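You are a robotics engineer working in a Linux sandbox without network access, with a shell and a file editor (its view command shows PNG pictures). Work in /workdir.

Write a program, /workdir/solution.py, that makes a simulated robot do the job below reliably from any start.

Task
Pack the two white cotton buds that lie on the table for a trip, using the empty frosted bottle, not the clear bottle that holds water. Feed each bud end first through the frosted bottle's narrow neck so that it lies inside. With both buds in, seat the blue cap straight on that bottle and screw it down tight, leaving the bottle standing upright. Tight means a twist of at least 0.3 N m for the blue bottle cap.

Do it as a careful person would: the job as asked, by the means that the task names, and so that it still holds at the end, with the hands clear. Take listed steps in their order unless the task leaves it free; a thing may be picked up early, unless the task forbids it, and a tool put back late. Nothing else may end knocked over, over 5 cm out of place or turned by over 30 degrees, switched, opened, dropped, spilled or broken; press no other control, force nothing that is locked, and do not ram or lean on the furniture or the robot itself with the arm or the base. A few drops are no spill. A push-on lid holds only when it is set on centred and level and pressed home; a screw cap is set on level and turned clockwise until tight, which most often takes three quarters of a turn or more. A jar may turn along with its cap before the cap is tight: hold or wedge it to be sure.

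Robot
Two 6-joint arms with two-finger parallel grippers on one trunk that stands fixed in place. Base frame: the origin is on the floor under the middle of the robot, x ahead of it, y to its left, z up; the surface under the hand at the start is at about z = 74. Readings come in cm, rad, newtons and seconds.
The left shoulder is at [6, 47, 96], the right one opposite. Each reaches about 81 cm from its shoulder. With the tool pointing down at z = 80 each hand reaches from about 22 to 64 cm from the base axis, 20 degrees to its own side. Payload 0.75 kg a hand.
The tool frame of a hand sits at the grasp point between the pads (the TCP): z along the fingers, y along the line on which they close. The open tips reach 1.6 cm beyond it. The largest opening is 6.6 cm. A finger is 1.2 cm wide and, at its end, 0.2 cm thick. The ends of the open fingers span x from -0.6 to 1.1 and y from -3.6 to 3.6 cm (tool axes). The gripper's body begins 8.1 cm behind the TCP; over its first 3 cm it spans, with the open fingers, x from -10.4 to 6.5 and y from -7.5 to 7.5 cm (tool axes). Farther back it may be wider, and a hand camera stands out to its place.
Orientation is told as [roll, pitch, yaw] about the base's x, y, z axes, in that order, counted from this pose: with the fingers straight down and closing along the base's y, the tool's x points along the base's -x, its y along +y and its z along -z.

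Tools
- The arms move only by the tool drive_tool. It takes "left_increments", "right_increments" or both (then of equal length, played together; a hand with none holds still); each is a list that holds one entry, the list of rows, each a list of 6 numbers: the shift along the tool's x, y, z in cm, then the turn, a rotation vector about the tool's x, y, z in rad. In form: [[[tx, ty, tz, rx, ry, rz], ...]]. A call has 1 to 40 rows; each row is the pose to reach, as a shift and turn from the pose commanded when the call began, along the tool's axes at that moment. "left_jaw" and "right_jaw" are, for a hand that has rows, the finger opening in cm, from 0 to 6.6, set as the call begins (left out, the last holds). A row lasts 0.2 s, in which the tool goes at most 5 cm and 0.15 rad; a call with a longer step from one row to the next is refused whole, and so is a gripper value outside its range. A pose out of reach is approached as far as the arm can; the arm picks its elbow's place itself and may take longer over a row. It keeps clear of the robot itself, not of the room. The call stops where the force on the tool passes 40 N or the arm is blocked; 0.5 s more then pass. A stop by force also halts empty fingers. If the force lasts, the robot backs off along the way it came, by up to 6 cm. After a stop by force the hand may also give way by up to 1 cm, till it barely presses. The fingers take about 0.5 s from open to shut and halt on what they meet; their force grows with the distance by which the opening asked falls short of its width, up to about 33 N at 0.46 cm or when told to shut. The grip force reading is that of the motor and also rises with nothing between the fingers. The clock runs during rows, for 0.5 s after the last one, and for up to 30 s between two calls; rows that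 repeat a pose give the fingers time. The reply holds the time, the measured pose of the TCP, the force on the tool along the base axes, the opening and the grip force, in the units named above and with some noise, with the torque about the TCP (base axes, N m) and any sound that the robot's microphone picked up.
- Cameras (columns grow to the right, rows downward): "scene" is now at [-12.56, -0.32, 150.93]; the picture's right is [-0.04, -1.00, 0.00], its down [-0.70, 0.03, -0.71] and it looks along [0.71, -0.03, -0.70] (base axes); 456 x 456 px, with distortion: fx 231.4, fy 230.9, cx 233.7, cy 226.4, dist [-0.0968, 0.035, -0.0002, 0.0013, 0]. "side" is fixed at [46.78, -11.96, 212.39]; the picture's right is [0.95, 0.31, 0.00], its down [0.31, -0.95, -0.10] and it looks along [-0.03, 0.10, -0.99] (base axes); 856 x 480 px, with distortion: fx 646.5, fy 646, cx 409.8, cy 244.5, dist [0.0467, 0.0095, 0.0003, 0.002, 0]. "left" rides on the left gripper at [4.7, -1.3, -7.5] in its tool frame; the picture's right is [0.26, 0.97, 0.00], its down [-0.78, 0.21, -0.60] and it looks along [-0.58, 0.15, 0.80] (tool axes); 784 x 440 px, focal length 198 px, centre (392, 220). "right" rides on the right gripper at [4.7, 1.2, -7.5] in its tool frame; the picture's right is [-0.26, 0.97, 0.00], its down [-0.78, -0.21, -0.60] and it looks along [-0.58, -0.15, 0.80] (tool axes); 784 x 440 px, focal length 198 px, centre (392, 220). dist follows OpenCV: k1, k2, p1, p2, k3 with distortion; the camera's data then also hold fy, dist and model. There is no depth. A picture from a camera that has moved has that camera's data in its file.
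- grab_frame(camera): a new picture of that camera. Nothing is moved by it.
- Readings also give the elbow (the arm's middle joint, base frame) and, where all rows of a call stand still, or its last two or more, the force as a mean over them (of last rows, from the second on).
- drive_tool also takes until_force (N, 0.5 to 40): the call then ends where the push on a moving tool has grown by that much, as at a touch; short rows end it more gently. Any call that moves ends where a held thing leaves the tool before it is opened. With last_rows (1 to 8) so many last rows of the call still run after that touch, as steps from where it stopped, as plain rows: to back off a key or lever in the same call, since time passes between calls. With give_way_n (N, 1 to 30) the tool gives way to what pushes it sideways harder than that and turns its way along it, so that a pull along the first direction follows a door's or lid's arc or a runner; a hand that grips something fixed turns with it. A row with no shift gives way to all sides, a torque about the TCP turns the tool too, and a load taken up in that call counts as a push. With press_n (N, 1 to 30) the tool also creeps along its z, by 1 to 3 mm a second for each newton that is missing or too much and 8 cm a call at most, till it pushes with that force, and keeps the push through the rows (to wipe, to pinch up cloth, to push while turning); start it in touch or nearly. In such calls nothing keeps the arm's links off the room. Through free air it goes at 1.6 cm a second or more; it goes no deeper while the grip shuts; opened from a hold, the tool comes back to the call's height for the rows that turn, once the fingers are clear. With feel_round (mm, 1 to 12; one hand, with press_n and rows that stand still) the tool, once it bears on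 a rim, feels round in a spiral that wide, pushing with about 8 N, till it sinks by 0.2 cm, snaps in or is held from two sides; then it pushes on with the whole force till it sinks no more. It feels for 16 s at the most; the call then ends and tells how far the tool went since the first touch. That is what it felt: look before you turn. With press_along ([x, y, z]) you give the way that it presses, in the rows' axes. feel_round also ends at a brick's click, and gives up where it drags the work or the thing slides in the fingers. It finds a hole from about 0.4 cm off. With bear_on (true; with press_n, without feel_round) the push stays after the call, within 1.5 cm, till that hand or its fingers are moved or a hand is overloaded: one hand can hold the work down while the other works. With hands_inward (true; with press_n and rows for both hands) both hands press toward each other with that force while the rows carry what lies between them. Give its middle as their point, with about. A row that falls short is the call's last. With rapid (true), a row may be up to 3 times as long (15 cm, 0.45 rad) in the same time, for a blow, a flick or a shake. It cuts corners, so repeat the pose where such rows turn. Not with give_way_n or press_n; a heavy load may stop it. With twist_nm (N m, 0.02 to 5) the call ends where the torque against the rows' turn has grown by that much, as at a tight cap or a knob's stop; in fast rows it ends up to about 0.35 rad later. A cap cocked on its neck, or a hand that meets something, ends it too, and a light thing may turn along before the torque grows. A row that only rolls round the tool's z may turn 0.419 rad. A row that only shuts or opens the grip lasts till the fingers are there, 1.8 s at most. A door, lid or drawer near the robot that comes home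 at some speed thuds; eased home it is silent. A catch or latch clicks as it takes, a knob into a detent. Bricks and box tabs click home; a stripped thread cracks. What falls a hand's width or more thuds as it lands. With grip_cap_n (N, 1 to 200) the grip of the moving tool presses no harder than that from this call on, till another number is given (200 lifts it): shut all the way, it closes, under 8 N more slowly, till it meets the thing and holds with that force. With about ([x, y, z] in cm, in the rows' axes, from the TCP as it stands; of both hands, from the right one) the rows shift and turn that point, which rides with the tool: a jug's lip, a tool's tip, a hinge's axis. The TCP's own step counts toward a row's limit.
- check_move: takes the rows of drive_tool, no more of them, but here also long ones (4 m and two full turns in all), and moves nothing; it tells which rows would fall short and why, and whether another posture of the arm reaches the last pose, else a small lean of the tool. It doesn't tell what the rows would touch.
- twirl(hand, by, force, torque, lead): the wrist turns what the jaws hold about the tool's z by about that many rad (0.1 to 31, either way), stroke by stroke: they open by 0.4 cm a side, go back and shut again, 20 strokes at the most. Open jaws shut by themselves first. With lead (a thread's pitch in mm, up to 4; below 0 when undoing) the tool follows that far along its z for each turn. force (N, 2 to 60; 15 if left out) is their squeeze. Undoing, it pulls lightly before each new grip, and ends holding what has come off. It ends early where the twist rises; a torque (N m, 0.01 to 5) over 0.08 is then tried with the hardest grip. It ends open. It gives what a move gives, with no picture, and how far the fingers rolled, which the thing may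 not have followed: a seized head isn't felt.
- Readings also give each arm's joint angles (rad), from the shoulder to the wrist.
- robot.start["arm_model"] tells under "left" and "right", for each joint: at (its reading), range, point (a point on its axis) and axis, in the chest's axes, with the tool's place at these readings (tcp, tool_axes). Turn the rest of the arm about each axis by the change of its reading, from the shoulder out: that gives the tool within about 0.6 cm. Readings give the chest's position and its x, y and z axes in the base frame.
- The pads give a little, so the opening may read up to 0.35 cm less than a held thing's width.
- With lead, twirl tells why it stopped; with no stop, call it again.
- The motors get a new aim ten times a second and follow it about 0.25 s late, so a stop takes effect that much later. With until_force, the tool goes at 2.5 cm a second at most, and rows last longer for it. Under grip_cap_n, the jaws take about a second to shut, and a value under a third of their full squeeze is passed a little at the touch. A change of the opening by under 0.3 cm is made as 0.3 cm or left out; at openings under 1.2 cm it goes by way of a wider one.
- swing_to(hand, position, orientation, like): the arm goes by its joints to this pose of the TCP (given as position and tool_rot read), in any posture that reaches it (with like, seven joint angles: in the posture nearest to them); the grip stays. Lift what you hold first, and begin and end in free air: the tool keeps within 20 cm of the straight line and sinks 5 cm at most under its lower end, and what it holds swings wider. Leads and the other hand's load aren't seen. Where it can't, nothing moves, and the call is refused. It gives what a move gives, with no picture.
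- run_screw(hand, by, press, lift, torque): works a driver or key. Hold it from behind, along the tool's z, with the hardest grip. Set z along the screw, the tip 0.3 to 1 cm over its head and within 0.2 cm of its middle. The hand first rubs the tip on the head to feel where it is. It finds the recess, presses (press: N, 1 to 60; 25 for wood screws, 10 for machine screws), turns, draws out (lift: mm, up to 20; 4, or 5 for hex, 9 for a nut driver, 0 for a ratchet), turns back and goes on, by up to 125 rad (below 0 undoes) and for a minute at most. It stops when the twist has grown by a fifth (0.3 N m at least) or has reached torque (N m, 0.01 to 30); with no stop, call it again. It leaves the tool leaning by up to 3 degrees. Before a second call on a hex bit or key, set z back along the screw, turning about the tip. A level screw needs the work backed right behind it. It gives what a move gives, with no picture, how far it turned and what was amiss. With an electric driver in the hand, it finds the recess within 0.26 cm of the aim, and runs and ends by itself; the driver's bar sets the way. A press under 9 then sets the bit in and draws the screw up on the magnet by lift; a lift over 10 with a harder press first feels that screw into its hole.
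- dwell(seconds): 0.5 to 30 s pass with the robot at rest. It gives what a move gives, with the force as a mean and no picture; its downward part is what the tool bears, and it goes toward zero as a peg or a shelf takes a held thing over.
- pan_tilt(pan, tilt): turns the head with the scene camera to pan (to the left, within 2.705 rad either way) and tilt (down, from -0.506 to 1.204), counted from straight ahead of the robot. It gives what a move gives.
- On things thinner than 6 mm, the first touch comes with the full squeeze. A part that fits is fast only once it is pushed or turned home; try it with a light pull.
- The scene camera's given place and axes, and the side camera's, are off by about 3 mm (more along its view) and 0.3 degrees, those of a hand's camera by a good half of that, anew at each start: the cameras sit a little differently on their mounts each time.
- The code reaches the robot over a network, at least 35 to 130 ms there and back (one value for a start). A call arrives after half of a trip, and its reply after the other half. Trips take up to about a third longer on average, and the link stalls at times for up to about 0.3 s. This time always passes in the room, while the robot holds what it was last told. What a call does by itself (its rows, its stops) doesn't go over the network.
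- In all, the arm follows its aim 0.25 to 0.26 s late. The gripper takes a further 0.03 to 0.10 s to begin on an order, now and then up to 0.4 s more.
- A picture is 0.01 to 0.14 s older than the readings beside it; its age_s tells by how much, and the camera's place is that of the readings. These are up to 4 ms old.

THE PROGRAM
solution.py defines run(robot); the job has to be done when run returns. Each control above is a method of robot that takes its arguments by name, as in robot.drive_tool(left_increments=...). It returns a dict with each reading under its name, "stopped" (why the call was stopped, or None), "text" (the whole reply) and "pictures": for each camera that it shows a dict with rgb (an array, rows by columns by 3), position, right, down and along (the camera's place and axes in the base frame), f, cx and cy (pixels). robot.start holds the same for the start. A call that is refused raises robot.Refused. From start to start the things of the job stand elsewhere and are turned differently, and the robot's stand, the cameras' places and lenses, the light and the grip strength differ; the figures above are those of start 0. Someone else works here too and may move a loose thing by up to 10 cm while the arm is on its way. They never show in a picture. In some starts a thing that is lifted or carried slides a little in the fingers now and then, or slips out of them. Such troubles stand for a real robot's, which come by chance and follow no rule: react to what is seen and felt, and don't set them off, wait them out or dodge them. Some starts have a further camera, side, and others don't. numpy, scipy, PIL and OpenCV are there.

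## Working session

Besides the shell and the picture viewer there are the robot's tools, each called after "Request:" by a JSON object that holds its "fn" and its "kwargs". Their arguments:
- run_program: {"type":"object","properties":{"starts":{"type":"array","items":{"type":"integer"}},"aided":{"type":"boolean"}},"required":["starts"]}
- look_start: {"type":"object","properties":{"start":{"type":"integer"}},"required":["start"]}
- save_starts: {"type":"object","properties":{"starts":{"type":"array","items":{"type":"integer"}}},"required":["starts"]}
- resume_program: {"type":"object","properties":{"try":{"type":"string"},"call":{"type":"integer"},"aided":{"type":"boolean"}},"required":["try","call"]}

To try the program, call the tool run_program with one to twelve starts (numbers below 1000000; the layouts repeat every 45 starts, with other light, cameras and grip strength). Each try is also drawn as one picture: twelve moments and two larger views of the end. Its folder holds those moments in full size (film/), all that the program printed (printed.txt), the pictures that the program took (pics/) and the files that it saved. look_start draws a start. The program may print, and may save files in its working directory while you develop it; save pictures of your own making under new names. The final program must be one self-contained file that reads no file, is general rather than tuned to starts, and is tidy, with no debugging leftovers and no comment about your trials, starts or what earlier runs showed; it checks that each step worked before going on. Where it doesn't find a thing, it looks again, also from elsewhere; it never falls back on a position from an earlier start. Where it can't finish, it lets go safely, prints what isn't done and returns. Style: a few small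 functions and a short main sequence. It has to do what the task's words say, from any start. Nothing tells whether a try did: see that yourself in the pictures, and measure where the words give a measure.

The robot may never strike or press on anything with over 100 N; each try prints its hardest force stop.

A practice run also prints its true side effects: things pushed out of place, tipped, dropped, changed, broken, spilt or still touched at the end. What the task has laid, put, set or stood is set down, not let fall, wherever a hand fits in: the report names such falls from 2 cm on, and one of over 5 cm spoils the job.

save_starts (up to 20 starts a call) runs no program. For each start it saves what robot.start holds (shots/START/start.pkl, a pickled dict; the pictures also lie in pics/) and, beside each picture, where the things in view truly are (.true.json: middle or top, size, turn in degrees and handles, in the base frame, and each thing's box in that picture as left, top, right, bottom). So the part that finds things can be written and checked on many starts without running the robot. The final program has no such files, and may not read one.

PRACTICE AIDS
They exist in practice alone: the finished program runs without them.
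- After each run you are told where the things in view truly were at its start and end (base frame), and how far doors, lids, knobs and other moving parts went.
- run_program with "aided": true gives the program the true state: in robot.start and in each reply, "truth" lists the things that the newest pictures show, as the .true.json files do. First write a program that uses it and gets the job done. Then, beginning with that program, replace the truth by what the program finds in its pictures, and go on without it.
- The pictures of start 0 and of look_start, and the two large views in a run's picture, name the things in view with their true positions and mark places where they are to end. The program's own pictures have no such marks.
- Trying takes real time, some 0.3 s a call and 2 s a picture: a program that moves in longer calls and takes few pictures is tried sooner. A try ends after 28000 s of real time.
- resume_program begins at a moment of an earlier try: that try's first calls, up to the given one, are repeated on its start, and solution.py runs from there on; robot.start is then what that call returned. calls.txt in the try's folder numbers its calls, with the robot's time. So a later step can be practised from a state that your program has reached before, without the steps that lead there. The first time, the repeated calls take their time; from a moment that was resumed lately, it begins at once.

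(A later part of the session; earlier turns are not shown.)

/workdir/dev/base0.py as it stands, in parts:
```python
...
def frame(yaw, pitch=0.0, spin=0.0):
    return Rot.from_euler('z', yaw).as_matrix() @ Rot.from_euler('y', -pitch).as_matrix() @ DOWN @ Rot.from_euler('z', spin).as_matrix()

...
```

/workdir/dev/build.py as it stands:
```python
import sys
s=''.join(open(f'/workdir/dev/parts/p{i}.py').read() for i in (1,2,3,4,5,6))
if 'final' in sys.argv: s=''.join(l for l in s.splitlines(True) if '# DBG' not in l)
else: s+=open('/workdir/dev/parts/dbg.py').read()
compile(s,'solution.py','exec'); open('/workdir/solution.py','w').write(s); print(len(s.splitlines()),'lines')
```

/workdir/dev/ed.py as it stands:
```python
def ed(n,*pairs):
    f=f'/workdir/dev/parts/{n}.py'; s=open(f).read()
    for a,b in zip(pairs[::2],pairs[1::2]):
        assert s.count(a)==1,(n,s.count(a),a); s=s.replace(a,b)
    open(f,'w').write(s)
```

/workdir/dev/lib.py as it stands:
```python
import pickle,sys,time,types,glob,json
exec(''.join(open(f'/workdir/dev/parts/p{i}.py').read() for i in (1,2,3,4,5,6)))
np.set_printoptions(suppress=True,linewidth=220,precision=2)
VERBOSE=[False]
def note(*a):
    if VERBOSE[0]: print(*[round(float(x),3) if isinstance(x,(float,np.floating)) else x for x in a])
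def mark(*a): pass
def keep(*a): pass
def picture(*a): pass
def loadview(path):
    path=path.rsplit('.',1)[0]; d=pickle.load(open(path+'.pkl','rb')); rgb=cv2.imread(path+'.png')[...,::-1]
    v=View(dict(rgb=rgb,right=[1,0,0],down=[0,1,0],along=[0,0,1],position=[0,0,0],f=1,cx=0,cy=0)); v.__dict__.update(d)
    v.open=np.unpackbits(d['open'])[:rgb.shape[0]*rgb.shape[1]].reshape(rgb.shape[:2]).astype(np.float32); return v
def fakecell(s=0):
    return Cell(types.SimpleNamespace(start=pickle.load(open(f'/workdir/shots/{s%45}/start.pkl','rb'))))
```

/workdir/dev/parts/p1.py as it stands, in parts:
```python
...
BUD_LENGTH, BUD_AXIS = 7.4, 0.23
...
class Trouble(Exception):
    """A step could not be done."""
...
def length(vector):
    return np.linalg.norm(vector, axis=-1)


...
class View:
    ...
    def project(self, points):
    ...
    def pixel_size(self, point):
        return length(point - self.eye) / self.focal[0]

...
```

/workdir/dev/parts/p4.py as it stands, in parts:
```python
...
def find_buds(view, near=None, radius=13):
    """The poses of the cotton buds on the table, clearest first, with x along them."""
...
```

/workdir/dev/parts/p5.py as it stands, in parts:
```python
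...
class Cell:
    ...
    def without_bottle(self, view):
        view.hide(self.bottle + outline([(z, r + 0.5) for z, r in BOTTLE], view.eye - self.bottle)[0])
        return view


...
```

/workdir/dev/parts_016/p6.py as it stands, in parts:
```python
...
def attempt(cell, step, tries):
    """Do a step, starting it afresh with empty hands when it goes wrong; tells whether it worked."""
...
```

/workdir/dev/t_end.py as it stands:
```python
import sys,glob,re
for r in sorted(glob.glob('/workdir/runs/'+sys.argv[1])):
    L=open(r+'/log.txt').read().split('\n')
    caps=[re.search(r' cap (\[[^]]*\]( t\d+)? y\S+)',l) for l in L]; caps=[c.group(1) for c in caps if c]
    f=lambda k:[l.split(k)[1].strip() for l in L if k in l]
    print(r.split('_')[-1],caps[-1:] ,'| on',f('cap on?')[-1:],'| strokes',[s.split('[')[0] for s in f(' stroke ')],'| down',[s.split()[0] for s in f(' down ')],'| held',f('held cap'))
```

Request:
{"fn": "run_program", "kwargs": {"starts": [93,10,15,38,39,41,44,139,141,143,147,154], "aided": true}}

```text
start 93: the program ran to its end; ended at 573 s after 331 calls; force stops 0; side effects: none; picture: runs/022_start93/film.png
truly, at the start (base frame, cm): cotton bud middle [45.0, -4.3, 74.2], turned 40.0 degrees; frosted bottle middle [55.9, -2.8, 82.1], turned 80.0 degrees; cotton bud middle [31.8, 18.3, 74.2], turned 93.0 degrees; blue bottle cap middle [40.0, -14.3, 74.8], turned -180.0 degrees
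truly, at the end (base frame, cm): cotton bud middle [48.9, -11.8, 77.9], turned 178.0 degrees; frosted bottle middle [47.6, -12.0, 82.1], turned 92.0 degrees; cotton bud middle [46.2, -12.7, 78.0], turned 44.0 degrees; used battery box middle [53.0, -55.5, 76.2], turned -180.0 degrees; battery middle [55.5, -46.0, 74.5], turned 90.0 degrees; blue bottle cap middle [47.6, -12.0, 89.9], turned 53.0 degrees; battery middle [58.0, -46.0, 74.5], turned -100.0 degrees
truly, parts that move: wipe pack lid turns from 0 (shut) to 150 (open) degrees: -0 at the start, -0 to -0 on the way, -0 at the end
the right arm fell short: stopped in row 7 (right hand): the held thing left the tool
the fingers did not shut on the bud
Both buds are in the bottle and the cap is tight.

start 10: the program ran to its end; ended at 426 s after 255 calls; force stops 0; side effects: none; picture: runs/022_start10/film.png
truly, at the start (base frame, cm): cotton bud middle [34.9, 12.4, 74.2], turned 161.0 degrees; frosted bottle middle [44.3, -0.5, 82.1], turned 13.0 degrees; cotton bud middle [34.0, 21.2, 74.2], turned 70.0 degrees; blue bottle cap middle [25.4, -8.0, 74.8], turned 180.0 degrees; white bottle cap middle [50.4, 7.0, 74.8], turned 180.0 degrees
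truly, at the end (base frame, cm): cotton bud middle [42.4, -7.2, 77.9], turned -162.0 degrees; frosted bottle middle [41.2, -7.4, 82.1], turned 15.0 degrees; cotton bud middle [42.1, -7.7, 77.8], turned -178.0 degrees; used battery box middle [48.0, -55.5, 76.2], turned 180.0 degrees; battery middle [50.5, -46.0, 74.5], turned 90.0 degrees; battery middle [53.0, -46.0, 74.5], turned -100.0 degrees
truly, parts that move: wipe pack lid turns from 0 (shut) to 150 (open) degrees: -0 at the start, -0 to -0 on the way, -0 at the end
Both buds are in the bottle and the cap is tight.

start 15: the program ran to its end; ended at 535 s after 302 calls; force stops 0; side effects: none; picture: runs/022_start15/film.png
truly, at the start (base frame, cm): cotton bud middle [44.8, 19.0, 74.2], turned -148.0 degrees; frosted bottle middle [40.7, 8.5, 82.1], turned -85.0 degrees; cotton bud middle [48.3, 24.9, 74.2], turned -18.0 degrees; blue bottle cap middle [35.0, -3.4, 74.8], turned 180.0 degrees; wipe pack lid middle [64.5, 41.5, 79.0], turned to -0.0 degrees (shut 0.0, open 150.0); wet wipe pack middle [64.5, 41.5, 76.6], turned 112.0 degrees; white bottle cap middle [60.0, 11.6, 74.8], turned 180.0 degrees
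truly, at the end (base frame, cm): cotton bud middle [40.3, 7.5, 77.4], turned 8.0 degrees; frosted bottle middle [40.2, 8.7, 82.1], turned -55.0 degrees; cotton bud middle [40.2, 8.6, 77.2], turned -153.0 degrees; battery middle [50.5, -51.0, 74.5], turned 90.0 degrees; used battery box middle [48.0, -60.5, 76.2], turned 180.0 degrees; battery middle [53.0, -51.0, 74.5], turned -100.0 degrees; blue bottle cap middle [40.2, 8.7, 89.9], turned 69.0 degrees
truly, parts that move: wipe pack lid turns from 0 (shut) to 150 (open) degrees: -0 at the start, -0 to -0 on the way, -0 at the end
the fingers did not shut on the bud
Both buds are in the bottle and the cap is tight.

start 38: the program ran to its end; ended at 469 s after 282 calls; force stops 0; side effects: none; picture: runs/022_start38/film.png
truly, at the start (base frame, cm): cotton bud middle [31.3, 19.7, 74.2], turned 42.0 degrees; frosted bottle middle [41.2, 10.6, 82.1], turned -158.0 degrees; cotton bud middle [34.6, 40.6, 74.2], turned -121.0 degrees; wipe pack lid middle [64.5, 41.5, 79.0], turned to -0.0 degrees (shut 0.0, open 150.0)
truly, at the end (base frame, cm): cotton bud middle [40.4, 9.9, 77.2], turned 138.0 degrees; frosted bottle middle [40.8, 10.3, 82.1], turned -147.0 degrees; cotton bud middle [40.6, 10.5, 77.2], turned -122.0 degrees; battery middle [50.5, -51.0, 74.5], turned 90.0 degrees; used battery box middle [48.0, -60.5, 76.2], turned -180.0 degrees; battery middle [53.0, -51.0, 74.5], turned -100.0 degrees; blue bottle cap middle [40.8, 10.3, 89.9], turned 54.0 degrees
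truly, parts that move: wipe pack lid turns from 0 (shut) to 150 (open) degrees: -0 at the start, -0 to -0 on the way, -0 at the end
Both buds are in the bottle and the cap is tight.

start 39: the program ran to its end; ended at 618 s after 341 calls; force stops 0; side effects: none; picture: runs/022_start39/film.png
truly, at the start (base frame, cm): cotton bud middle [44.9, 8.3, 74.2], turned -68.0 degrees; frosted bottle middle [30.7, -4.0, 82.1], turned 119.0 degrees; cotton bud middle [42.7, 23.6, 74.2], turned 99.0 degrees; blue bottle cap middle [32.6, -18.0, 74.8], turned 180.0 degrees
truly, at the end (base frame, cm): cotton bud middle [55.2, 8.4, 74.2], turned -20.0 degrees; frosted bottle middle [47.3, -13.8, 82.2], turned 98.0 degrees; cotton bud middle [42.7, 23.6, 74.2], turned 99.0 degrees; battery middle [55.5, -56.0, 74.5], turned 90.0 degrees
truly, parts that move: wipe pack lid turns from 0 (shut) to 150 (open) degrees: -0 at the start, -0 to -0 on the way, -0 at the end
the bottle is not seen where it stood
the bottle is not seen where it stood
the bottle is not seen where it stood
the fingers did not shut on the bud
the bottle is not seen where it stood
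the bottle is not seen where it stood
the thing to pick is not where it was seen
the bottle is not seen where it stood
the bottle is not seen where it stood
the bottle is not seen where it stood
the bottle is not seen where it stood
Not done: packing the first bud, packing the second bud, checking that no bud is left out, screwing the cap on, putting the bottle back

start 41: the program ran to its end; ended at 422 s after 244 calls; force stops 0; side effects: none; picture: runs/022_start41/film.png
truly, at the start (base frame, cm): cotton bud middle [29.4, 6.3, 74.2], turned 40.0 degrees; frosted bottle middle [49.2, -3.0, 82.1], turned -69.0 degrees; cotton bud middle [26.3, 16.5, 74.2], turned -151.0 degrees; blue bottle cap middle [31.5, -18.0, 74.8], turned 180.0 degrees
truly, at the end (base frame, cm): cotton bud middle [46.6, -13.3, 77.1], turned 140.0 degrees; frosted bottle middle [46.6, -13.3, 82.1], turned -70.0 degrees; cotton bud middle [47.0, -14.5, 77.9], turned 115.0 degrees; battery middle [50.5, -56.0, 74.5], turned 90.0 degrees; blue bottle cap middle [46.6, -13.3, 89.9], turned 12.0 degrees; battery middle [53.0, -56.0, 74.5], turned -100.0 degrees; used battery box middle [48.0, -65.5, 76.2], turned 180.0 degrees
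truly, parts that move: wipe pack lid turns from 0 (shut) to 150 (open) degrees: -0 at the start, -0 to -0 on the way, -0 at the end
Both buds are in the bottle and the cap is tight.

start 44: the program ran to its end; ended at 420 s after 251 calls; force stops 0; side effects: none; picture: runs/022_start44/film.png
truly, at the start (base frame, cm): cotton bud middle [32.4, 11.3, 74.2], turned -124.0 degrees; frosted bottle middle [41.8, -3.6, 82.1], turned 19.0 degrees; cotton bud middle [40.4, 27.7, 74.2], turned -146.0 degrees; blue bottle cap middle [35.0, -12.5, 74.8], turned -180.0 degrees
truly, at the end (base frame, cm): cotton bud middle [46.1, -13.7, 77.7], turned -87.0 degrees; frosted bottle middle [45.9, -12.8, 82.1], turned 37.0 degrees; cotton bud middle [45.3, -14.0, 77.9], turned 49.0 degrees; battery middle [50.5, -56.0, 74.5], turned 90.0 degrees; blue bottle cap middle [45.9, -12.8, 89.9], turned -39.0 degrees; battery middle [53.0, -56.0, 74.5], turned -100.0 degrees; used battery box middle [48.0, -65.5, 76.2], turned -180.0 degrees
truly, parts that move: wipe pack lid turns from 0 (shut) to 150 (open) degrees: -0 at the start, -0 to -0 on the way, -0 at the end
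Both buds are in the bottle and the cap is tight.

start 139: the program ran to its end; ended at 418 s after 253 calls; force stops 0; side effects: none; picture: runs/022_start139/film.png
truly, at the start (base frame, cm): cotton bud middle [46.2, 15.2, 74.2], turned 118.0 degrees; frosted bottle middle [40.0, -15.4, 82.1], turned 55.0 degrees; cotton bud middle [30.8, 20.7, 74.2], turned 158.0 degrees; blue bottle cap middle [31.2, -13.0, 74.8], turned 180.0 degrees
truly, at the end (base frame, cm): cotton bud middle [39.2, -14.2, 77.7], turned -51.0 degrees; frosted bottle middle [39.9, -14.7, 82.1], turned 74.0 degrees; cotton bud middle [39.9, -14.8, 77.2], turned -14.0 degrees; blue bottle cap middle [39.9, -14.7, 89.9], turned 53.0 degrees; used battery box middle [53.0, -60.5, 76.2], turned 180.0 degrees; battery middle [55.5, -51.0, 74.5], turned 90.0 degrees; battery middle [58.0, -51.0, 74.5], turned -100.0 degrees
truly, parts that move: wipe pack lid turns from 0 (shut) to 150 (open) degrees: -0 at the start, -0 to -0 on the way, -0 at the end
Both buds are in the bottle and the cap is tight.

start 141: the program ran to its end; ended at 465 s after 275 calls; force stops 0; side effects: none; picture: runs/022_start141/film.png
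truly, at the start (base frame, cm): cotton bud middle [39.9, 10.3, 74.2], turned -44.0 degrees; frosted bottle middle [51.4, 7.5, 82.1], turned -56.0 degrees; cotton bud middle [29.2, 18.2, 74.2], turned 129.0 degrees; blue bottle cap middle [36.9, -13.0, 74.8], turned 180.0 degrees
truly, at the end (base frame, cm): cotton bud middle [51.3, 7.9, 77.2], turned -139.0 degrees; frosted bottle middle [51.4, 7.7, 82.1], turned -37.0 degrees; cotton bud middle [52.0, 6.5, 77.9], turned 114.0 degrees
truly, parts that move: wipe pack lid turns from 0 (shut) to 150 (open) degrees: -0 at the start, -0 to -0 on the way, -0 at the end
Both buds are in the bottle and the cap is tight.

start 143: the program ran to its end; ended at 518 s after 311 calls; force stops 0; side effects: none; picture: runs/022_start143/film.png
truly, at the start (base frame, cm): cotton bud middle [25.9, 6.7, 74.2], turned 94.0 degrees; frosted bottle middle [30.9, -9.2, 82.1], turned 81.0 degrees; cotton bud middle [31.8, 16.2, 74.2], turned 89.0 degrees; blue bottle cap middle [27.6, -23.0, 74.8], turned 180.0 degrees; white bottle cap middle [52.6, -8.0, 74.8], turned 180.0 degrees
truly, at the end (base frame, cm): cotton bud middle [42.7, -15.7, 77.1], turned 136.0 degrees; frosted bottle middle [42.7, -15.7, 82.1], turned 77.0 degrees; cotton bud middle [42.6, -15.1, 77.3], turned 11.0 degrees; blue bottle cap middle [42.7, -15.7, 89.9], turned 23.0 degrees
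truly, parts that move: wipe pack lid turns from 0 (shut) to 150 (open) degrees: -0 at the start, -0 to -0 on the way, -0 at the end
the thing to pick is not where it was seen
the fingers did not shut on the bud
the thing to pick is not where it was seen
the thing to pick is not where it was seen
Both buds are in the bottle and the cap is tight.

start 147: the program ran to its end; ended at 423 s after 259 calls; force stops 0; side effects: none; picture: runs/022_start147/film.png
truly, at the start (base frame, cm): cotton bud middle [33.4, 11.9, 74.2], turned -96.0 degrees; frosted bottle middle [39.8, -9.4, 82.1], turned 107.0 degrees; cotton bud middle [31.1, 19.2, 74.2], turned -28.0 degrees; blue bottle cap middle [31.0, -13.0, 74.8], turned -180.0 degrees; white bottle cap middle [56.0, 2.0, 74.8], turned -180.0 degrees
truly, at the end (base frame, cm): cotton bud middle [39.3, -8.9, 77.2], turned 146.0 degrees; frosted bottle middle [39.3, -8.8, 82.1], turned 128.0 degrees; cotton bud middle [38.1, -8.9, 77.9], turned 180.0 degrees; battery middle [50.5, -51.0, 74.5], turned 90.0 degrees; used battery box middle [48.0, -60.5, 76.2], turned -180.0 degrees; battery middle [53.0, -51.0, 74.5], turned -100.0 degrees; blue bottle cap middle [39.3, -8.8, 89.9], turned 57.0 degrees
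truly, parts that move: wipe pack lid turns from 0 (shut) to 150 (open) degrees: -0 at the start, -0 to -0 on the way, -0 at the end
Both buds are in the bottle and the cap is tight.

start 154: the program ran to its end; ended at 494 s after 282 calls; force stops 0; side effects: none; picture: runs/022_start154/film.png
truly, at the start (base frame, cm): cotton bud middle [31.0, 24.7, 74.2], turned -10.0 degrees; frosted bottle middle [37.3, 4.7, 82.1], turned -17.0 degrees; cotton bud middle [37.1, 33.9, 74.2], turned -151.0 degrees; blue bottle cap middle [35.0, -2.2, 74.8], turned 180.0 degrees
truly, at the end (base frame, cm): cotton bud middle [36.5, 4.6, 77.3], turned 108.0 degrees; frosted bottle middle [37.3, 4.8, 82.1], turned 3.0 degrees; cotton bud middle [37.2, 4.9, 77.2], turned -148.0 degrees; used battery box middle [48.0, -60.5, 76.2], turned 180.0 degrees; battery middle [50.5, -51.0, 74.5], turned 90.0 degrees; battery middle [53.0, -51.0, 74.5], turned -100.0 degrees
truly, parts that move: wipe pack lid turns from 0 (shut) to 150 (open) degrees: -0 at the start, -0 to -0 on the way, -0 at the end
Both buds are in the bottle and the cap is tight.
```

```bash
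cd /workdir/dev; ./lg 022_start39 'TROUBLE|bottle\?|view|place|STEP|grip|check' 170 | head -50; echo; ./lg 022_start143 'TROUBLE|bud\?|view|hover|pinched' 170 | head -50
```

```text
 49.1 #42 STEP pack_bud
 49.1 #43 view 014_scene bud [44.9, 8.3] bud [42.7, 23.6] bottle [30.7, -4.0, 82.1] y119.0
 49.1 #43 bottle? [30.8 -4.4 74. ] [30.41 -4.17 74. ] 1.0 0.669
 49.1 #44 view 015_scene bud [44.9, 8.3] bud [42.7, 23.6] bottle [30.7, -4.0, 82.1] y119.0
 49.1 #45 view 016_scene bud [44.9, 8.3] bud [42.7, 23.6] bottle [30.7, -4.0, 82.1] y119.0
 49.1 #46 view 017_scene bud [44.9, 8.3] bud [42.7, 23.6] bottle [30.7, -4.0, 82.1] y119.0
 63.7 #49 view 018_right cap [32.6, -18.0, 74.8] y180.0 bud [44.9, 8.3] bud [42.7, 23.6] bottle [30.7, -4.0, 82.1] y119.0
 63.7 #49 bottle? [30.61 -4.57 74. ] [30.59 -4.21 74. ] 0.984 0.525
 63.7 #49 place right [ 47. -14. 74.] 1.306 10.977 2.283
 74.8 #55 view 019_scene cap [32.6, -18.0, 74.8] y180.0 bud [44.9, 8.3] bud [42.7, 23.6] bottle [30.7, -4.0, 82.1] y119.0
 74.8 #55 check 0.883 0.883
 77.6 #57 view 020_scene cap [32.6, -18.0, 74.8] y180.0 bud [44.9, 8.3] bud [42.7, 23.6] bottle [30.7, -4.0, 82.1] y119.0
 77.6 #57 check 0.86 0.86
 80.7 #58 bottle grip 5.62 15.2
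 103.7 #67 view 021_scene bud [44.9, 8.3] bud [42.7, 23.6] bottle [47.3, -13.8, 82.2] y98.0
 103.7 #67 bottle? [ 46.6 -13.8 74. ] [ 46.83 -13.85 74. ] 0.997 0.634
 112.9 #71 view 022_left cap [32.6, -18.0, 74.8] y180.0 bud [44.9, 8.3] bud [42.7, 23.6] bottle [47.3, -13.8, 82.2] y98.0
 117.9 #75 view 023_left cap [32.6, -18.0, 74.8] y180.0 bud [44.9, 8.3] bud [42.7, 23.6] bottle [47.3, -13.8, 82.2] y98.0
 134.9 #86 view 024_left cap [32.6, -18.0, 74.8] y180.0 bud [44.9, 8.3] bud [42.7, 23.6, 77.6] bottle [47.3, -13.8, 82.2] y98.0
 148.7 #92 view 025_right cap [32.6, -18.0, 74.8] y180.0 bud [44.9, 8.3] bud [43.5, -8.8, 96.7] t90 bottle [47.3, -13.8, 82.2] y98.0
 148.7 #92 bottle? [ 46.43 -14.25 74. ] [ 47.16 -13.92 74. ] 0.752 0.476
 148.7 #92 bottle? [ 46.83 -13.85 74. ] [ 47.15 -13.92 74. ] 0.752 0.476
 148.7 #92 TROUBLE the bottle is not seen where it stood 
 148.7 #92 STEP let_go
 171.8 #102 STEP pack_bud
 171.8 #103 view 026_scene bud [44.9, 8.3] bud [42.7, 23.6] bottle [47.3, -13.8, 82.2] y98.0
 171.8 #103 bottle? [ 47. -14. 74.] [ 46.88 -13.87 74. ] 0.969 0.641
 171.8 #104 view 027_scene bud [44.9, 8.3] bud [42.7, 23.6] bottle [47.3, -13.8, 82.2] y98.0
 182.0 #108 view 028_left cap [32.6, -18.0, 74.8] y180.0 bud [44.9, 8.3] bud [42.7, 23.6] bottle [47.3, -13.8, 82.2] y98.0
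 185.4 #111 view 029_left cap [32.6, -18.0, 74.8] y180.0 bud [44.9, 8.3] bud [42.7, 23.6] bottle [47.3, -13.8, 82.2] y98.0
 202.7 #122 view 030_left cap [32.6, -18.0, 74.8] y180.0 bud [44.9, 8.3] bud [42.5, 23.8, 77.7] t1 bottle [47.3, -13.8, 82.2] y98.0
 216.4 #128 view 031_right cap [32.6, -18.0, 74.8] y180.0 bud [44.9, 8.3] bud [43.4, -8.7, 96.7] t89 bottle [47.3, -13.8, 82.2] y98.0
 216.4 #128 bottle? [ 46.48 -14.27 74. ] [ 47.16 -13.94 74. ] 0.724 0.477
 216.4 #128 bottle? [ 46.88 -13.87 74. ] [ 47.16 -13.94 74. ] 0.728 0.477
 216.4 #128 TROUBLE the bottle is not seen where it stood 
 216.4 #128 STEP let_go
 239.7 #138 STEP pack_bud
 239.7 #139 view 032_scene bud [44.9, 8.3] bud [42.7, 23.6] bottle [47.3, -13.8, 82.2] y98.0
 239.7 #139 bottle? [ 47. -14. 74.] [ 46.86 -13.86 74. ] 0.979 0.634
 239.7 #140 view 033_scene bud [44.9, 8.3] bud [42.7, 23.6] bottle [47.3, -13.8, 82.2] y98.0
 251.2 #144 view 034_left cap [32.6, -18.0, 74.8] y180.0 bud [44.9, 8.3] bud [42.7, 23.6] bottle [47.3, -13.8, 82.2] y98.0
 261.0 #151 view 035_left cap [32.6, -18.0, 74.8] y180.0 bud [44.9, 8.3] bud [42.7, 23.6] bottle [47.3, -13.8, 82.2] y98.0
 278.0 #162 view 036_left cap [32.6, -18.0, 74.8] y180.0 bud [44.9, 8.3, 77.6] bud [42.7, 23.6] bottle [47.3, -13.8, 82.2] y98.0
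 295.0 #168 view 037_right cap [32.6, -18.0, 74.8] y180.0 bud [43.4, -8.7, 96.5] t89 bud [42.7, 23.6] bottle [47.3, -13.8, 82.2] y98.0
 295.0 #168 bottle? [ 46.46 -14.26 74. ] [ 47.12 -13.97 74. ] 0.74 0.472
 295.0 #168 bottle? [ 46.86 -13.86 74. ] [ 47.12 -13.97 74. ] 0.74 0.472
 295.0 #168 TROUBLE the bottle is not seen where it stood 
 295.0 #168 STEP let_go
 323.0 #178 STEP pack_bud
 323.0 #179 view 038_scene bud [45.0, 8.3] bud [42.7, 23.6] bottle [47.3, -13.8, 82.2] y98.0

 49.3 #43 view 014_scene cap [27.6, -23.0, 74.8] y180.0 bud [25.9, 6.7] bud [31.8, 16.2] bottle [30.9, -9.2, 82.1] y81.0
 49.3 #44 view 015_scene cap [27.6, -23.0, 74.8] y180.0 bud [25.9, 6.7] bud [31.8, 16.2] bottle [30.9, -9.2, 82.1] y81.0
 49.3 #44 bud? [26.48 7.8 74.23] [-0.04 1. 0. ] 0.292 4.95
 49.3 #44 bud? [25.92 40.07 74.23] [0.04 1. 0. ] 0.193 11.0
 49.3 #44 bud? [25.99 41.14 74.23] [0.07 1. 0. ] 0.171 10.55
 49.3 #44 bud? [25.84 36.34 74.23] [0. 1. 0.] 0.161 11.0
 49.3 #44 bud? [25.86 37.98 74.23] [0.01 1. 0. ] 0.157 11.0
 49.3 #45 view 016_scene cap [27.6, -23.0, 74.8] y180.0 bud [25.9, 6.7] bud [31.8, 16.2] bottle [30.9, -9.2, 82.1] y81.0
 49.3 #45 bud? [26.49 7.8 74.23] [-0.04 1. 0. ] 0.289 4.95
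 49.3 #45 bud? [25.95 40.52 74.23] [0.05 1. 0. ] 0.197 11.0
 49.3 #45 bud? [25.99 41.13 74.23] [0.06 1. 0. ] 0.174 10.5
 49.3 #45 bud? [25.85 36.78 74.23] [0. 1. 0.] 0.165 11.0
 49.3 #46 view 017_scene cap [27.6, -23.0, 74.8] y180.0 bud [25.9, 6.7] bud [31.8, 16.2] bottle [30.9, -9.2, 82.1] y81.0
 63.2 #49 view 018_right cap [27.6, -23.0, 74.8] y180.0 bud [25.9, 6.7] bud [31.8, 16.2] bottle [30.9, -9.2, 82.1] y81.0
 74.3 #55 view 019_scene cap [27.6, -23.0, 74.8] y180.0 bud [25.9, 6.7] bud [31.8, 16.2] bottle [30.9, -9.2, 82.1] y81.0
 79.9 #59 view 020_scene cap [27.6, -23.0, 74.8] y180.0 bud [25.9, 6.7] bud [31.8, 16.2] bottle [30.9, -9.2, 82.1] y81.0
 104.4 #69 view 021_scene cap [27.6, -23.0, 74.8] y180.0 bud [25.9, 6.7] bud [31.8, 16.2] bottle [42.8, -16.8, 82.1] y64.0
 114.2 #73 view 022_left cap [27.6, -23.0, 74.8] y180.0 bud [25.9, 6.7] bud [31.8, 16.2] bottle [42.8, -16.8, 82.1] y64.0
 114.2 #73 bud? [26.59 6.49 74.23] [-0.06 1. 0. ] 0.218 7.55
 114.2 #73 TROUBLE the thing to pick is not where it was seen 
 122.5 #78 view 023_scene cap [27.6, -23.0, 74.8] y180.0 bud [25.9, 6.7] bud [31.8, 16.2] bottle [42.8, -16.8, 82.1] y64.0
 122.5 #79 view 024_scene cap [27.6, -23.0, 74.8] y180.0 bud [25.9, 6.7] bud [31.8, 16.2] bottle [42.8, -16.8, 82.1] y64.0
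 122.5 #79 bud? [26.49 7.8 74.23] [-0.04 1. 0. ] 0.288 4.95
 122.5 #79 bud? [25.95 40.52 74.23] [0.05 1. 0. ] 0.189 11.0
 122.5 #79 bud? [25.85 36.93 74.23] [0.01 1. 0. ] 0.155 11.0
 133.4 #83 view 025_left cap [27.6, -23.0, 74.8] y180.0 bud [25.9, 6.7] bud [31.8, 16.2] bottle [42.8, -16.8, 82.1] y64.0
 133.4 #83 bud? [26.59 6.51 74.23] [-0.06 1. 0. ] 0.241 7.45
 133.4 #83 hover left 0.042 0.019 [26.71 4.51 75.6 ] [ 0. 0. -1.] [ 1.14 0.7 1.58 -0.02 0.85 -0.38]
 136.8 #86 view 026_left cap [27.6, -23.0, 74.8] y180.0 bud [28.0, 11.9] bud [31.8, 16.2] bottle [42.8, -16.8, 82.1] y64.0
 151.4 #94 pinched [ 0.21 -0.02 -0.1 ] 0.0 10.7
 151.4 #94 TROUBLE the fingers did not shut on the bud 
 160.3 #99 view 027_scene cap [27.6, -23.0, 74.8] y180.0 bud [28.0, 11.9] bud [31.8, 16.2] bottle [42.8, -16.8, 82.1] y64.0
 160.3 #100 view 028_scene cap [27.6, -23.0, 74.8] y180.0 bud [28.0, 11.9] bud [31.8, 16.2] bottle [42.8, -16.8, 82.1] y64.0
 160.3 #100 bud? [28.84 9.95 74.23] [-0.05 1. 0. ] 0.409 4.15
 160.3 #100 bud? [28.84 9.93 74.23] [-0.05 1. 0. ] 0.391 4.15
 160.3 #100 bud? [25.94 40.52 74.23] [0.05 1. 0. ] 0.19 11.0
 160.3 #100 bud? [25.85 37.83 74.23] [0.01 1. 0. ] 0.161 11.0
 170.9 #104 view 029_left cap [27.6, -23.0, 74.8] y180.0 bud [28.0, 11.9] bud [31.8, 16.2] bottle [42.8, -16.8, 82.1] y64.0
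 170.9 #104 bud? [32.49 16. 74.23] [0.02 1. 0. ] 0.671 7.55
 170.9 #104 bud? [28.67 11.75 74.23] [-0.06 1. 0. ] 0.656 7.55
 170.9 #104 hover left 0.801 0.012 [28.8 9.75 75.6 ] [ 0. 0. -1.] [ 1.04 0.61 1.76 -0.02 0.76 -0.47]
 177.7 #109 view 030_left cap [27.6, -23.0, 74.8] y180.0 bud [28.0, 11.9] bud [31.8, 16.2] bottle [42.8, -16.8, 82.1] y64.0
 191.6 #117 pinched [ 0.15 0.06 -0.11] 0.43 9.2
 195.0 #120 view 031_left cap [27.6, -23.0, 74.8] y180.0 bud [28.2, 12.0, 77.6] t1 bud [31.8, 16.2] bottle [42.8, -16.8, 82.1] y64.0
 208.6 #126 view 032_right cap [27.6, -23.0, 74.8] y180.0 bud [39.4, -11.6, 96.8] t90 bud [31.8, 16.2] bottle [42.8, -16.8, 82.1] y64.0
 217.9 #133 view 033_right cap [27.6, -23.0, 74.8] y180.0 bud [42.7, -16.9, 96.6] t90 bud [31.8, 16.2] bottle [42.8, -16.8, 82.1] y64.0
 222.8 #136 view 034_right cap [27.6, -23.0, 74.8] y180.0 bud [42.7, -16.9, 90.3] t90 bud [31.8, 16.2] bottle [42.8, -16.8, 82.1] y64.0
 225.9 #139 view 035_right cap [27.6, -23.0, 74.8] y180.0 bud [42.7, -16.9, 78.1] t90 bud [31.8, 16.2] bottle [42.8, -16.8, 82.1] y64.0
 237.0 #144 view 036_scene cap [27.6, -23.0, 74.8] y180.0 bud [42.7, -16.9, 78.1] t90 bud [31.8, 16.2] bottle [42.8, -16.8, 82.1] y64.0
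 237.0 #145 view 037_scene cap [27.6, -23.0, 74.8] y180.0 bud [42.7, -16.9, 78.1] t90 bud [31.8, 16.2] bottle [42.8, -16.8, 82.1] y64.0
```

```bash
cd /workdir/dev; ./lg 022_start143 'TROUBLE|bud\?|view|hover|pinched' 150 | tail -n +51 | grep -B8 TROUBLE; echo;  ./lg 022_start39 'TROUBLE|bud\?|view|hover|pinched' 150 | grep -B8 "not where"; ./lg 022_start93 'TROUBLE|>>|view|hover|pinched|on table' 150 | grep -B8 "left the tool"|head -12;  python sheet.py 022_start39 +025 022_start143/022 022_start143/015
```

```text
 237.0 #145 bud? [25.92 40.07 74.23] [0.04 1. 0. ] 0.196 11.0
 237.0 #145 bud? [25.97 41.06 74.23] [0.06 1. 0. ] 0.171 10.45
 247.5 #149 view 038_left cap [27.6, -23.0, 74.8] y180.0 bud [42.7, -16.9, 78.1] t90 bud [31.8, 16.2] bottle [42.8, -16.8, 82.1] y64.0
 247.5 #149 TROUBLE the thing to pick is not where it was seen 
 255.4 #154 view 039_scene cap [27.6, -23.0, 74.8] y180.0 bud [42.7, -16.9, 78.1] t90 bud [31.8, 16.2] bottle [42.8, -16.8, 82.1] y64.0
 255.4 #155 view 040_scene cap [27.6, -23.0, 74.8] y180.0 bud [42.7, -16.9, 78.1] t90 bud [31.8, 16.2] bottle [42.8, -16.8, 82.1] y64.0
 255.4 #155 bud? [25.96 40.59 74.23] [0.05 1. 0. ] 0.193 11.0
 255.4 #155 bud? [25.85 36.93 74.23] [0.01 1. 0. ] 0.152 11.0
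 265.9 #159 view 041_left cap [27.6, -23.0, 74.8] y180.0 bud [42.7, -16.9, 78.1] t90 bud [31.8, 16.2] bottle [42.8, -16.8, 82.1] y64.0
 265.9 #159 TROUBLE the thing to pick is not where it was seen 

 545.6 #293 bud? [55.18 8.29 74.23] [-0.94 0.35 0. ] 0.242 7.9
 548.9 #296 view 059_left bud [55.2, 8.4] t60 bud [42.7, 23.6] bottle [47.3, -13.8, 82.2] y98.0
 548.9 #296 bud? [42.62 23.43 74.23] [-0.17 0.99 0. ] 0.491 7.6
 552.1 #299 view 060_left bud [55.2, 8.4] t60 bud [42.7, 23.6] bottle [47.3, -13.8, 82.2] y98.0
 552.1 #299 bud? [55.21 8.26 74.23] [-0.94 0.34 0. ] 0.605 7.85
 552.1 #299 bud? [42.67 23.42 74.23] [-0.17 0.99 0. ] 0.535 7.55
 552.1 #299 bud? [55.21 -0.08 74.23] [-0.85 0.53 0. ] 0.253 8.5
 570.0 #305 view 061_left cap [32.6, -18.0, 74.8] y180.0 bud [55.2, 8.4] t60 bud [42.7, 23.6] bottle [47.3, -13.8, 82.2] y98.0
 570.0 #305 TROUBLE the thing to pick is not where it was seen 
 164.1 #104 view 028_right cap [40.0, -14.3, 74.8] y-180.0 bud [45.0, -4.3] bud [46.3, -13.5, 78.0] t100 bottle [47.4, -12.8, 82.1] y79.0
 174.9 #109 view 029_scene bud [45.0, -4.3] bud [46.3, -13.5, 78.0] t100 bottle [47.4, -12.8, 82.1] y79.0
 174.9 #110 view 030_scene bud [45.0, -4.3] bud [46.3, -13.5, 78.0] t100 bottle [47.4, -12.8, 82.1] y79.0
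 190.2 #115 view 031_right cap [40.0, -14.3, 74.8] y-180.0 bud [45.0, -4.3] bud [46.3, -13.5, 78.0] t100 bottle [47.4, -12.8, 82.1] y79.0
 190.2 #115 hover right 0.772 0.007 [42.49 -5.18 75.34] [ 0.48 0.05 -0.88] [ 1.01 0.8 1.48 -0.71 0.58 -1.7 ]
 193.8 #118 view 032_right cap [40.0, -14.3, 74.8] y-180.0 bud [45.0, -4.3] bud [46.3, -13.5, 78.0] t100 bottle [47.4, -12.8, 82.1] y79.0
 195.8 #119 on table [ 0.01 -0.1 0.14] [-9.3, -13.6, 5.7]
 197.4 #120 on table [ 0.06 -0.03 0.08] [-7.9, -12.6, 10.0]
 202.7 #122 >> drive_tool stopped in row 7 (right hand): the held thing left the tool
 202.7 #122 TROUBLE the right arm fell short: stopped in row 7 (right hand): the held thing left the tool 
```

View /tmp/a.png

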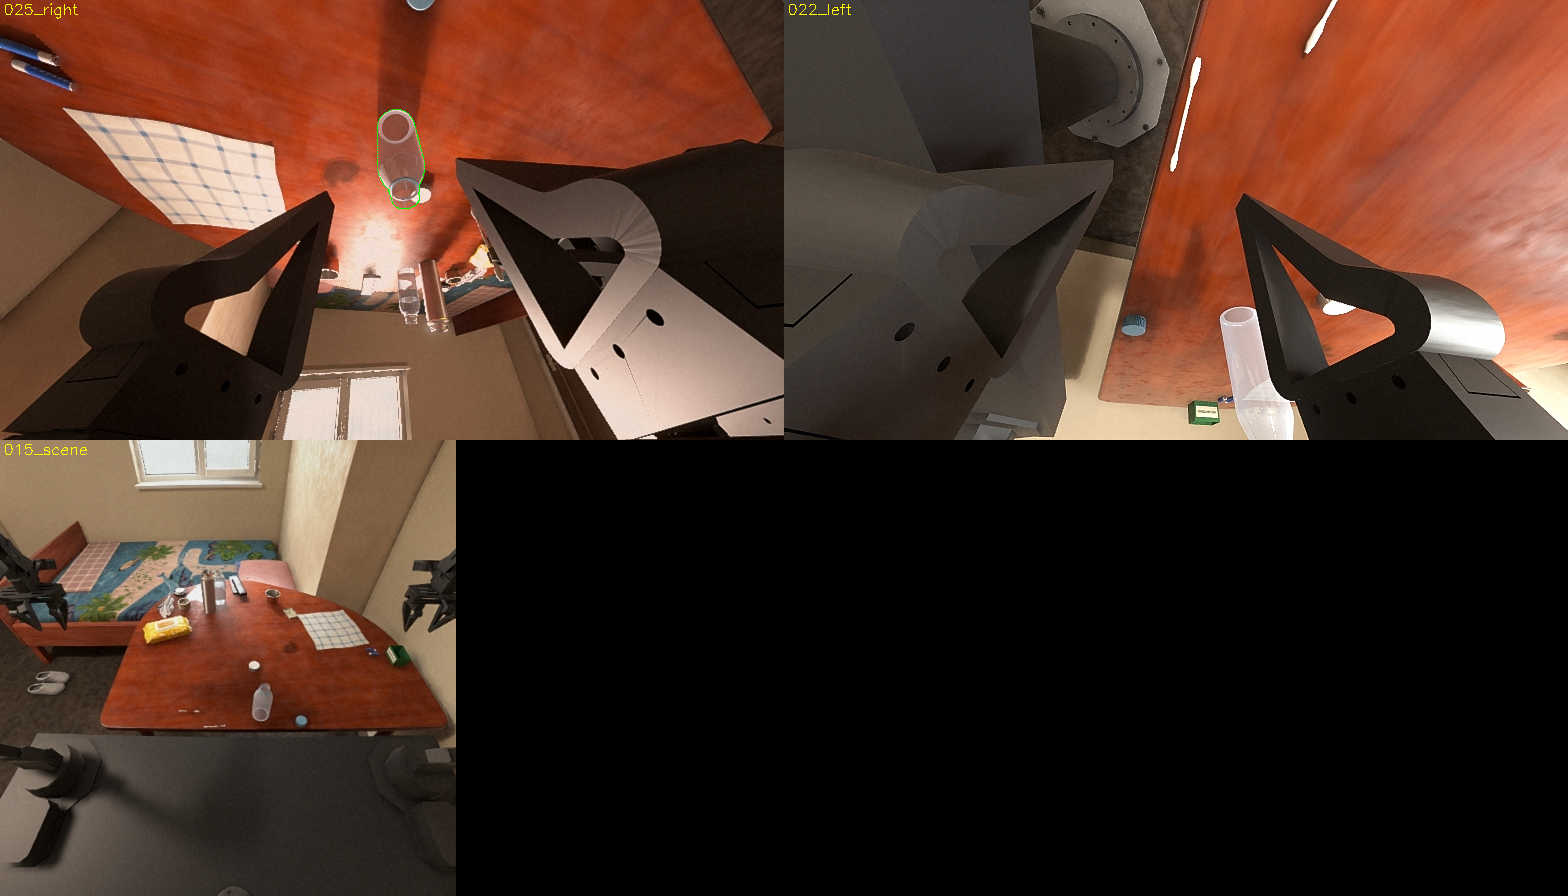

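```bash
cd /workdir/dev; cat > /tmp/t.py <<'E'
from lib import *
import lib
VERBOSE[0]=True
v=loadview('/workdir/runs/022_start39/v/061_left.pkl'); print(v.eye,v.project([55.2,8.3,74.2]),v.pixel_size(np.array([55.2,8.3,74.2]))); print(find_buds(v,np.array([55.2,8.3,74.2])))
E
PYTHONPATH=.:$PYTHONPATH python /tmp/t.py; python sheet.py 022_start39 061
```

```text
[52.54  3.43 88.66] [275.93 217.16] 0.07801408838445431
bud? [59.58 12.77 74.23] [-0.02  1.    0.  ] 0.54 4.5
bud? [59.45 11.39 74.23] [0.12 0.99 0.  ] 0.494 5.85
bud? [59.29 10.4  74.23] [0.14 0.99 0.  ] 0.263 6.5
bud? [46.24 20.7  74.23] [0.51 0.86 0.  ] 0.189 9.2
[array([[ 0.14, -0.99,  0.  , 59.29],
       [ 0.99,  0.14,  0.  , 10.4 ],
       [ 0.  ,  0.  ,  1.  , 74.23],
       [ 0.  ,  0.  ,  0.  ,  1.  ]])]
```

View /tmp/a.png

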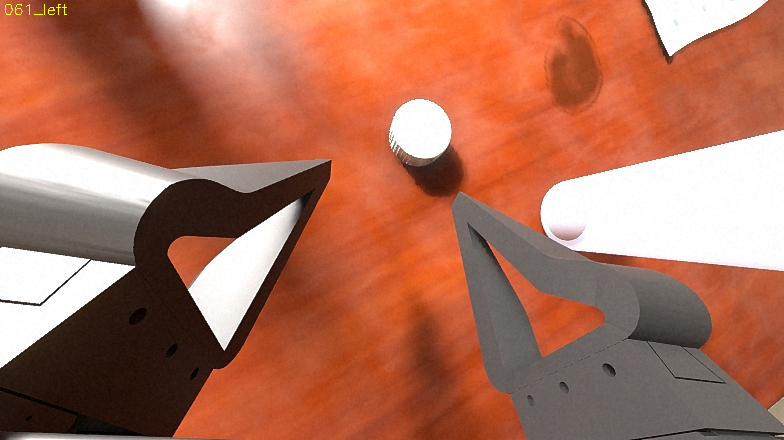

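```bash
cd /workdir/dev; cat > t_margin.py <<'E'
import glob,re,sys,numpy as np,collections
np.set_printoptions(suppress=True,precision=2,linewidth=200)
D=collections.defaultdict(list)
for r in sorted(sum((glob.glob('/workdir/runs/'+g) for g in sys.argv[1:]),[])):
    n=r[14:]; cam=''
    for l in open(r+'/log.txt'):
        w=l.split()[2:]; tail=l.split(']')[-1].split()
        if not w: continue
        try:
            if w[0]=='view': cam=w[1]
            a=lambda k,v:D[k].append((float(v),n+'/'+cam))
            if w[0]=='agreement': a('agree4th',min(np.sort(x)[-4] for x in np.array(l.split('[')[1].split(']')[0].split(),float)[1:].reshape(2,-1)))
            if w[0]=='held?': a('held score',w[1]); a('held size',l.split(']')[2].split()[0])
            if w[0]=='ring' and w[1]!='under': a('ring share',tail[0])
            if w[0]=='ring' and w[1]=='under': a('under share',tail[0])
            if w[:2]==['held','cap']: a('held cap share',tail[0])
            if w[:2]==['cap','on?']:
                if float(w[2])>.19: a('on blue',w[2]); a('on -height',-float(w[3])); a('on share',w[4])
                else: a('bare -blue',-float(w[2]))
            if w[0]=='check': a('check',w[1]); a('check ratio',float(w[1])/float(w[2]))
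            if w[0]=='felt': a('felt',w[1]); a('-felt',-float(w[1]))
            if w[:2]==['bottle','grip']: a('bottle grip',w[2])
            if w[:2]==['cap','grip']: a('cap grip',-abs(float(w[2])-3.4))
            if w[0]=='pinched' and float(tail[0])>.1: a('pinch',tail[0]); a('-pinch',-float(tail[0]))
        except Exception as e: print(l,e)
for k,v in D.items():
    v.sort(); print(k,len(v),np.percentile([x[0] for x in v],[0,2,10,50]),[x[1] for x in v[:2]])
E
python t_margin.py '01[56]_*' '02*'
```

```text
agree4th 48 [0.82 0.82 0.85 0.89] ['016_start95/013_right', '021_start32/013_right']
check 256 [0.67 0.77 0.89 0.97] ['016_start93/020_scene', '021_start93/020_scene']
check ratio 256 [0.99 1.   1.   1.  ] ['016_start95/049_scene', '021_start95/053_scene']
bottle grip 128 [5.37 5.45 5.5  5.58] ['015_start92/071_scene', '021_start35/043_scene']
pinch 104 [0.36 0.38 0.41 0.44] ['021_start90/046_right', '015_start97/032_right']
-pinch 104 [-0.49 -0.46 -0.45 -0.44] ['015_start92/039_left', '016_start116/032_left']
held score 209 [-0.01  0.32  0.46  0.88] ['021_start31/024_left', '015_start111/030_right']
held size 209 [2.7  2.95 4.35 5.25] ['016_start116/026_right', '021_start31/024_left']
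bare -blue 72 [-0.15  0.03  0.1   0.15] ['016_start113/046_right', '022_start143/056_right']
cap grip 66 [-0.08 -0.07 -0.06 -0.03] ['015_start132/046_right', '016_start107/050_right']
ring share 79 [0.53 0.55 0.61 0.87] ['021_start90/065_right', '016_start90/053_right']
held cap share 79 [0.44 0.46 0.48 0.56] ['016_start90/119_right', '021_start90/066_right']
under share 151 [0.17 0.29 0.33 0.38] ['016_start90/066_right', '016_start90/055_right']
on blue 43 [0.3  0.34 0.37 0.4 ] ['021_start37/056_right', '021_start32/063_right']
on -height 43 [-15.18 -15.14 -15.11 -14.97] ['022_start141/056_right', '015_start111/064_right']
on share 43 [0.75 0.77 0.84 0.95] ['022_start141/056_right', '022_start10/056_right']
felt 61 [-0.3  -0.3  -0.18 -0.06] ['016_start95/055_right', '016_start95/060_right']
-felt 61 [-0.64 -0.55 -0.18  0.06] ['021_start103/058_right', '022_start10/050_right']
```

```bash
cd /workdir/dev; cat > t_budstat.py <<'E'
import glob,re,sys,numpy as np,collections
np.set_printoptions(suppress=True,precision=2,linewidth=200)
R=[]
for r in sorted(sum((glob.glob('/workdir/runs/'+g) for g in sys.argv[1:]),[])):
    for l in open(r+'/log.txt'):
        w=l.split()[2:]
        if w and w[0]=='view': cam=w[1]; T=[np.array(eval(x)) for x in re.findall(r'bud \[([^\]]*)\]',l)]; T=[t for t in T if t[2]<74.5]
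        if w and w[0]=='bud?':
            p=np.array(l.split('[')[1].split(']')[0].split(),float); s,z=map(float,l.split(']')[-1].split())
            R.append((r[14:]+'/'+cam,'scene' in cam,min([np.linalg.norm((p-t)[:2]) for t in T],default=9),s,z,p[:2]))
for sc in(1,0):
    for real in(1,0):
        S=[r for r in R if r[1]==sc and (r[2]<2.5 if real else r[2]>4)]; A=np.array([r[3:5] for r in S])
        fit=abs(A[:,1]-7.4)<1
        print('scene' if sc else 'hand','real' if real else 'false',len(S),'fit',fit.sum(),np.percentile(A[fit,0],[0,2,10,50,100]) if fit.any() else'','short',(A[:,1]<=6.4).sum(),((A[:,1]<=6.4)&(A[:,0]>.19)).sum(),'long',(A[:,1]>=8.4).sum(),((A[:,1]>=8.4)&(A[:,0]>.19)).sum())
        if real and not sc: print([(r[0],r[3:5]) for r in S if abs(r[4]-7.4)>=1][:12])
        if not real: print([(r[0],r[3:5],r[5]) for r in S if abs(r[4]-7.4)<1 and r[3]>.2][:8])
E
python t_budstat.py '01[56]_*' '02*'
```

```text
scene real 277 fit 222 [0.19 0.2  0.22 0.37 0.7 ] short 55 43 long 0 0
scene false 35 fit 1 [0.69 0.69 0.69 0.69 0.69] short 11 9 long 23 7
[('016_start118/019_scene', (0.687, 7.55), array([27.19, -4.65]))]
hand real 184 fit 181 [0.18 0.27 0.49 0.66 0.93] short 3 3 long 0 0
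[('015_start115/033_left', (0.306, 5.95)), ('021_start29/022_left', (0.447, 6.2)), ('022_start41/022_left', (0.33, 5.05))]
hand false 43 fit 5 [0.19 0.19 0.2  0.22 0.92] short 30 18 long 8 5
[('015_start151/022_right', (0.21, 8.05), array([ 65.07, -22.03])), ('015_start97/031_right', (0.234, 7.65), array([ 58.71, -14.45])), ('016_start118/020_right', (0.92, 7.5), array([27.22, -4.86])), ('016_start93/034_right', (0.217, 6.6), array([ 43.03, -19.89]))]
```

```bash
cd /workdir/dev; cat > /tmp/e.py <<'E'
from ed import ed
ed('p4','''        if milky and share > (0.4 if near is None else 0.3):
''','''        expected = near is not None and length(frame[:3, 3] - near) < 1.5
        if (milky and share > 0.4) or (expected and share > 0.3):
''',
'''share > 0.7) if top - wall > 0.19 else None''','''share > 0.6) if top - wall > 0.22 else None''',
'''def find_buds(view, near=None, radius=13):
    """The poses of the cotton buds on the table, clearest first, with x along them."""''',
'''def find_buds(view, near=None, radius=13, least=0.24):
    """The poses of the cotton buds on the table, clearest first, with x along them.

    In a coarse picture a bud may be faint, or broken into pieces."""''',
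'''(coarse or best[index] > 0.24)
        if coarse and not fits and best[index] > 0.19:''','''(coarse or best[index] > least)
        if coarse and not fits and size < BUD_LENGTH and best[index] > 0.19:''',
'''scores[best] < 0.12 or size < 2.5''','''scores[best] < 0.12 or size < 2.0''',
'''    if share < 0.45:
        raise Trouble("the bottle's neck''','''    if share < 0.35:
        raise Trouble("the bottle's neck''')
ed('p5','''    if opening < 5.2:''','''    if opening < 5.0:''',
'''        return min(find_buds(cell.without_bottle(view), near), key=lambda b: length(b[:3, 3] - near), default=None)''',
'''        buds = find_buds(cell.without_bottle(view), near, least=0.15)
        return min(buds, key=lambda found: length(found[:3, 3] - near), default=None)''')
ed('p6','attempt(cell, step[0], 7)','attempt(cell, step[0], 10)')
E
PYTHONPATH=.:$PYTHONPATH python /tmp/e.py; python build.py; python t_end.py '022*'
```

```text
1457 lines
start10 ['[41.2, -7.4, 89.9] y35.0'] | on ['0.411 14.984 0.772'] | strokes ['True 15.584 2.061 '] | down ['0.15'] | held ['[-0.3  -0.09  0.  ] 0.67']
start139 ['[39.9, -14.7, 89.9] y53.0'] | on ['0.375 14.739 0.958'] | strokes ['True 14.904 2.112 '] | down ['0.15'] | held ['[-0.09  0.06  0.  ] 0.547']
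start141 ['[46.2, -11.9, 89.9] y-30.0'] | on ['0.45 15.176 0.754'] | strokes ['True 15.086 2.082 '] | down ['0.15'] | held ['[-0.02 -0.02  0.  ] 0.56']
start143 ['[42.7, -15.7, 89.9] y23.0'] | on ['0.386 15.082 0.975'] | strokes ['True 15.117 2.124 '] | down ['0.15', '0.3'] | held ['[-0.09 -0.05 -0.  ] 0.564']
start147 ['[39.3, -8.8, 89.9] y57.0'] | on ['0.435 15.052 0.861'] | strokes ['True 14.889 2.075 '] | down ['0.15'] | held ['[0.01 0.07 0.  ] 0.594']
start15 ['[40.2, 8.7, 89.9] y69.0'] | on ['0.437 14.883 0.957'] | strokes ['True 15.057 2.007 '] | down ['0.15', '0.3', '0.45'] | held ['[0.06 0.04 0.  ] 0.594']
start154 ['[46.1, -12.3, 89.9] y45.0'] | on ['0.461 15.086 0.93'] | strokes ['True 14.962 2.035 '] | down ['0.15', '0.3', '0.45'] | held ['[-0.19 -0.09  0.  ] 0.584']
start38 ['[40.8, 10.3, 89.9] y54.0'] | on ['0.382 14.924 0.949'] | strokes ['True 15.096 2.072 '] | down ['0.15'] | held ['[-0.02  0.03 -0.  ] 0.617']
start39 ['[32.6, -18.0, 74.8] y180.0'] | on [] | strokes [] | down [] | held []
start41 ['[46.6, -13.3, 89.9] y12.0'] | on ['0.434 14.946 0.833'] | strokes ['True 14.967 2.239 '] | down ['0.15'] | held ['[-0.06 -0.07  0.  ] 0.551']
start44 ['[45.9, -12.8, 89.9] y-39.0'] | on ['0.36 14.883 0.975'] | strokes ['True 15.286 2.124 '] | down ['0.15'] | held ['[-0.12 -0.04 -0.  ] 0.609']
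start93 ['[47.6, -12.0, 89.9] y53.0'] | on ['0.456 14.986 0.814'] | strokes ['True 15.057 2.091 '] | down ['0.15', '0.3', '0.45'] | held ['[-0.17 -0.12  0.  ] 0.623']
```

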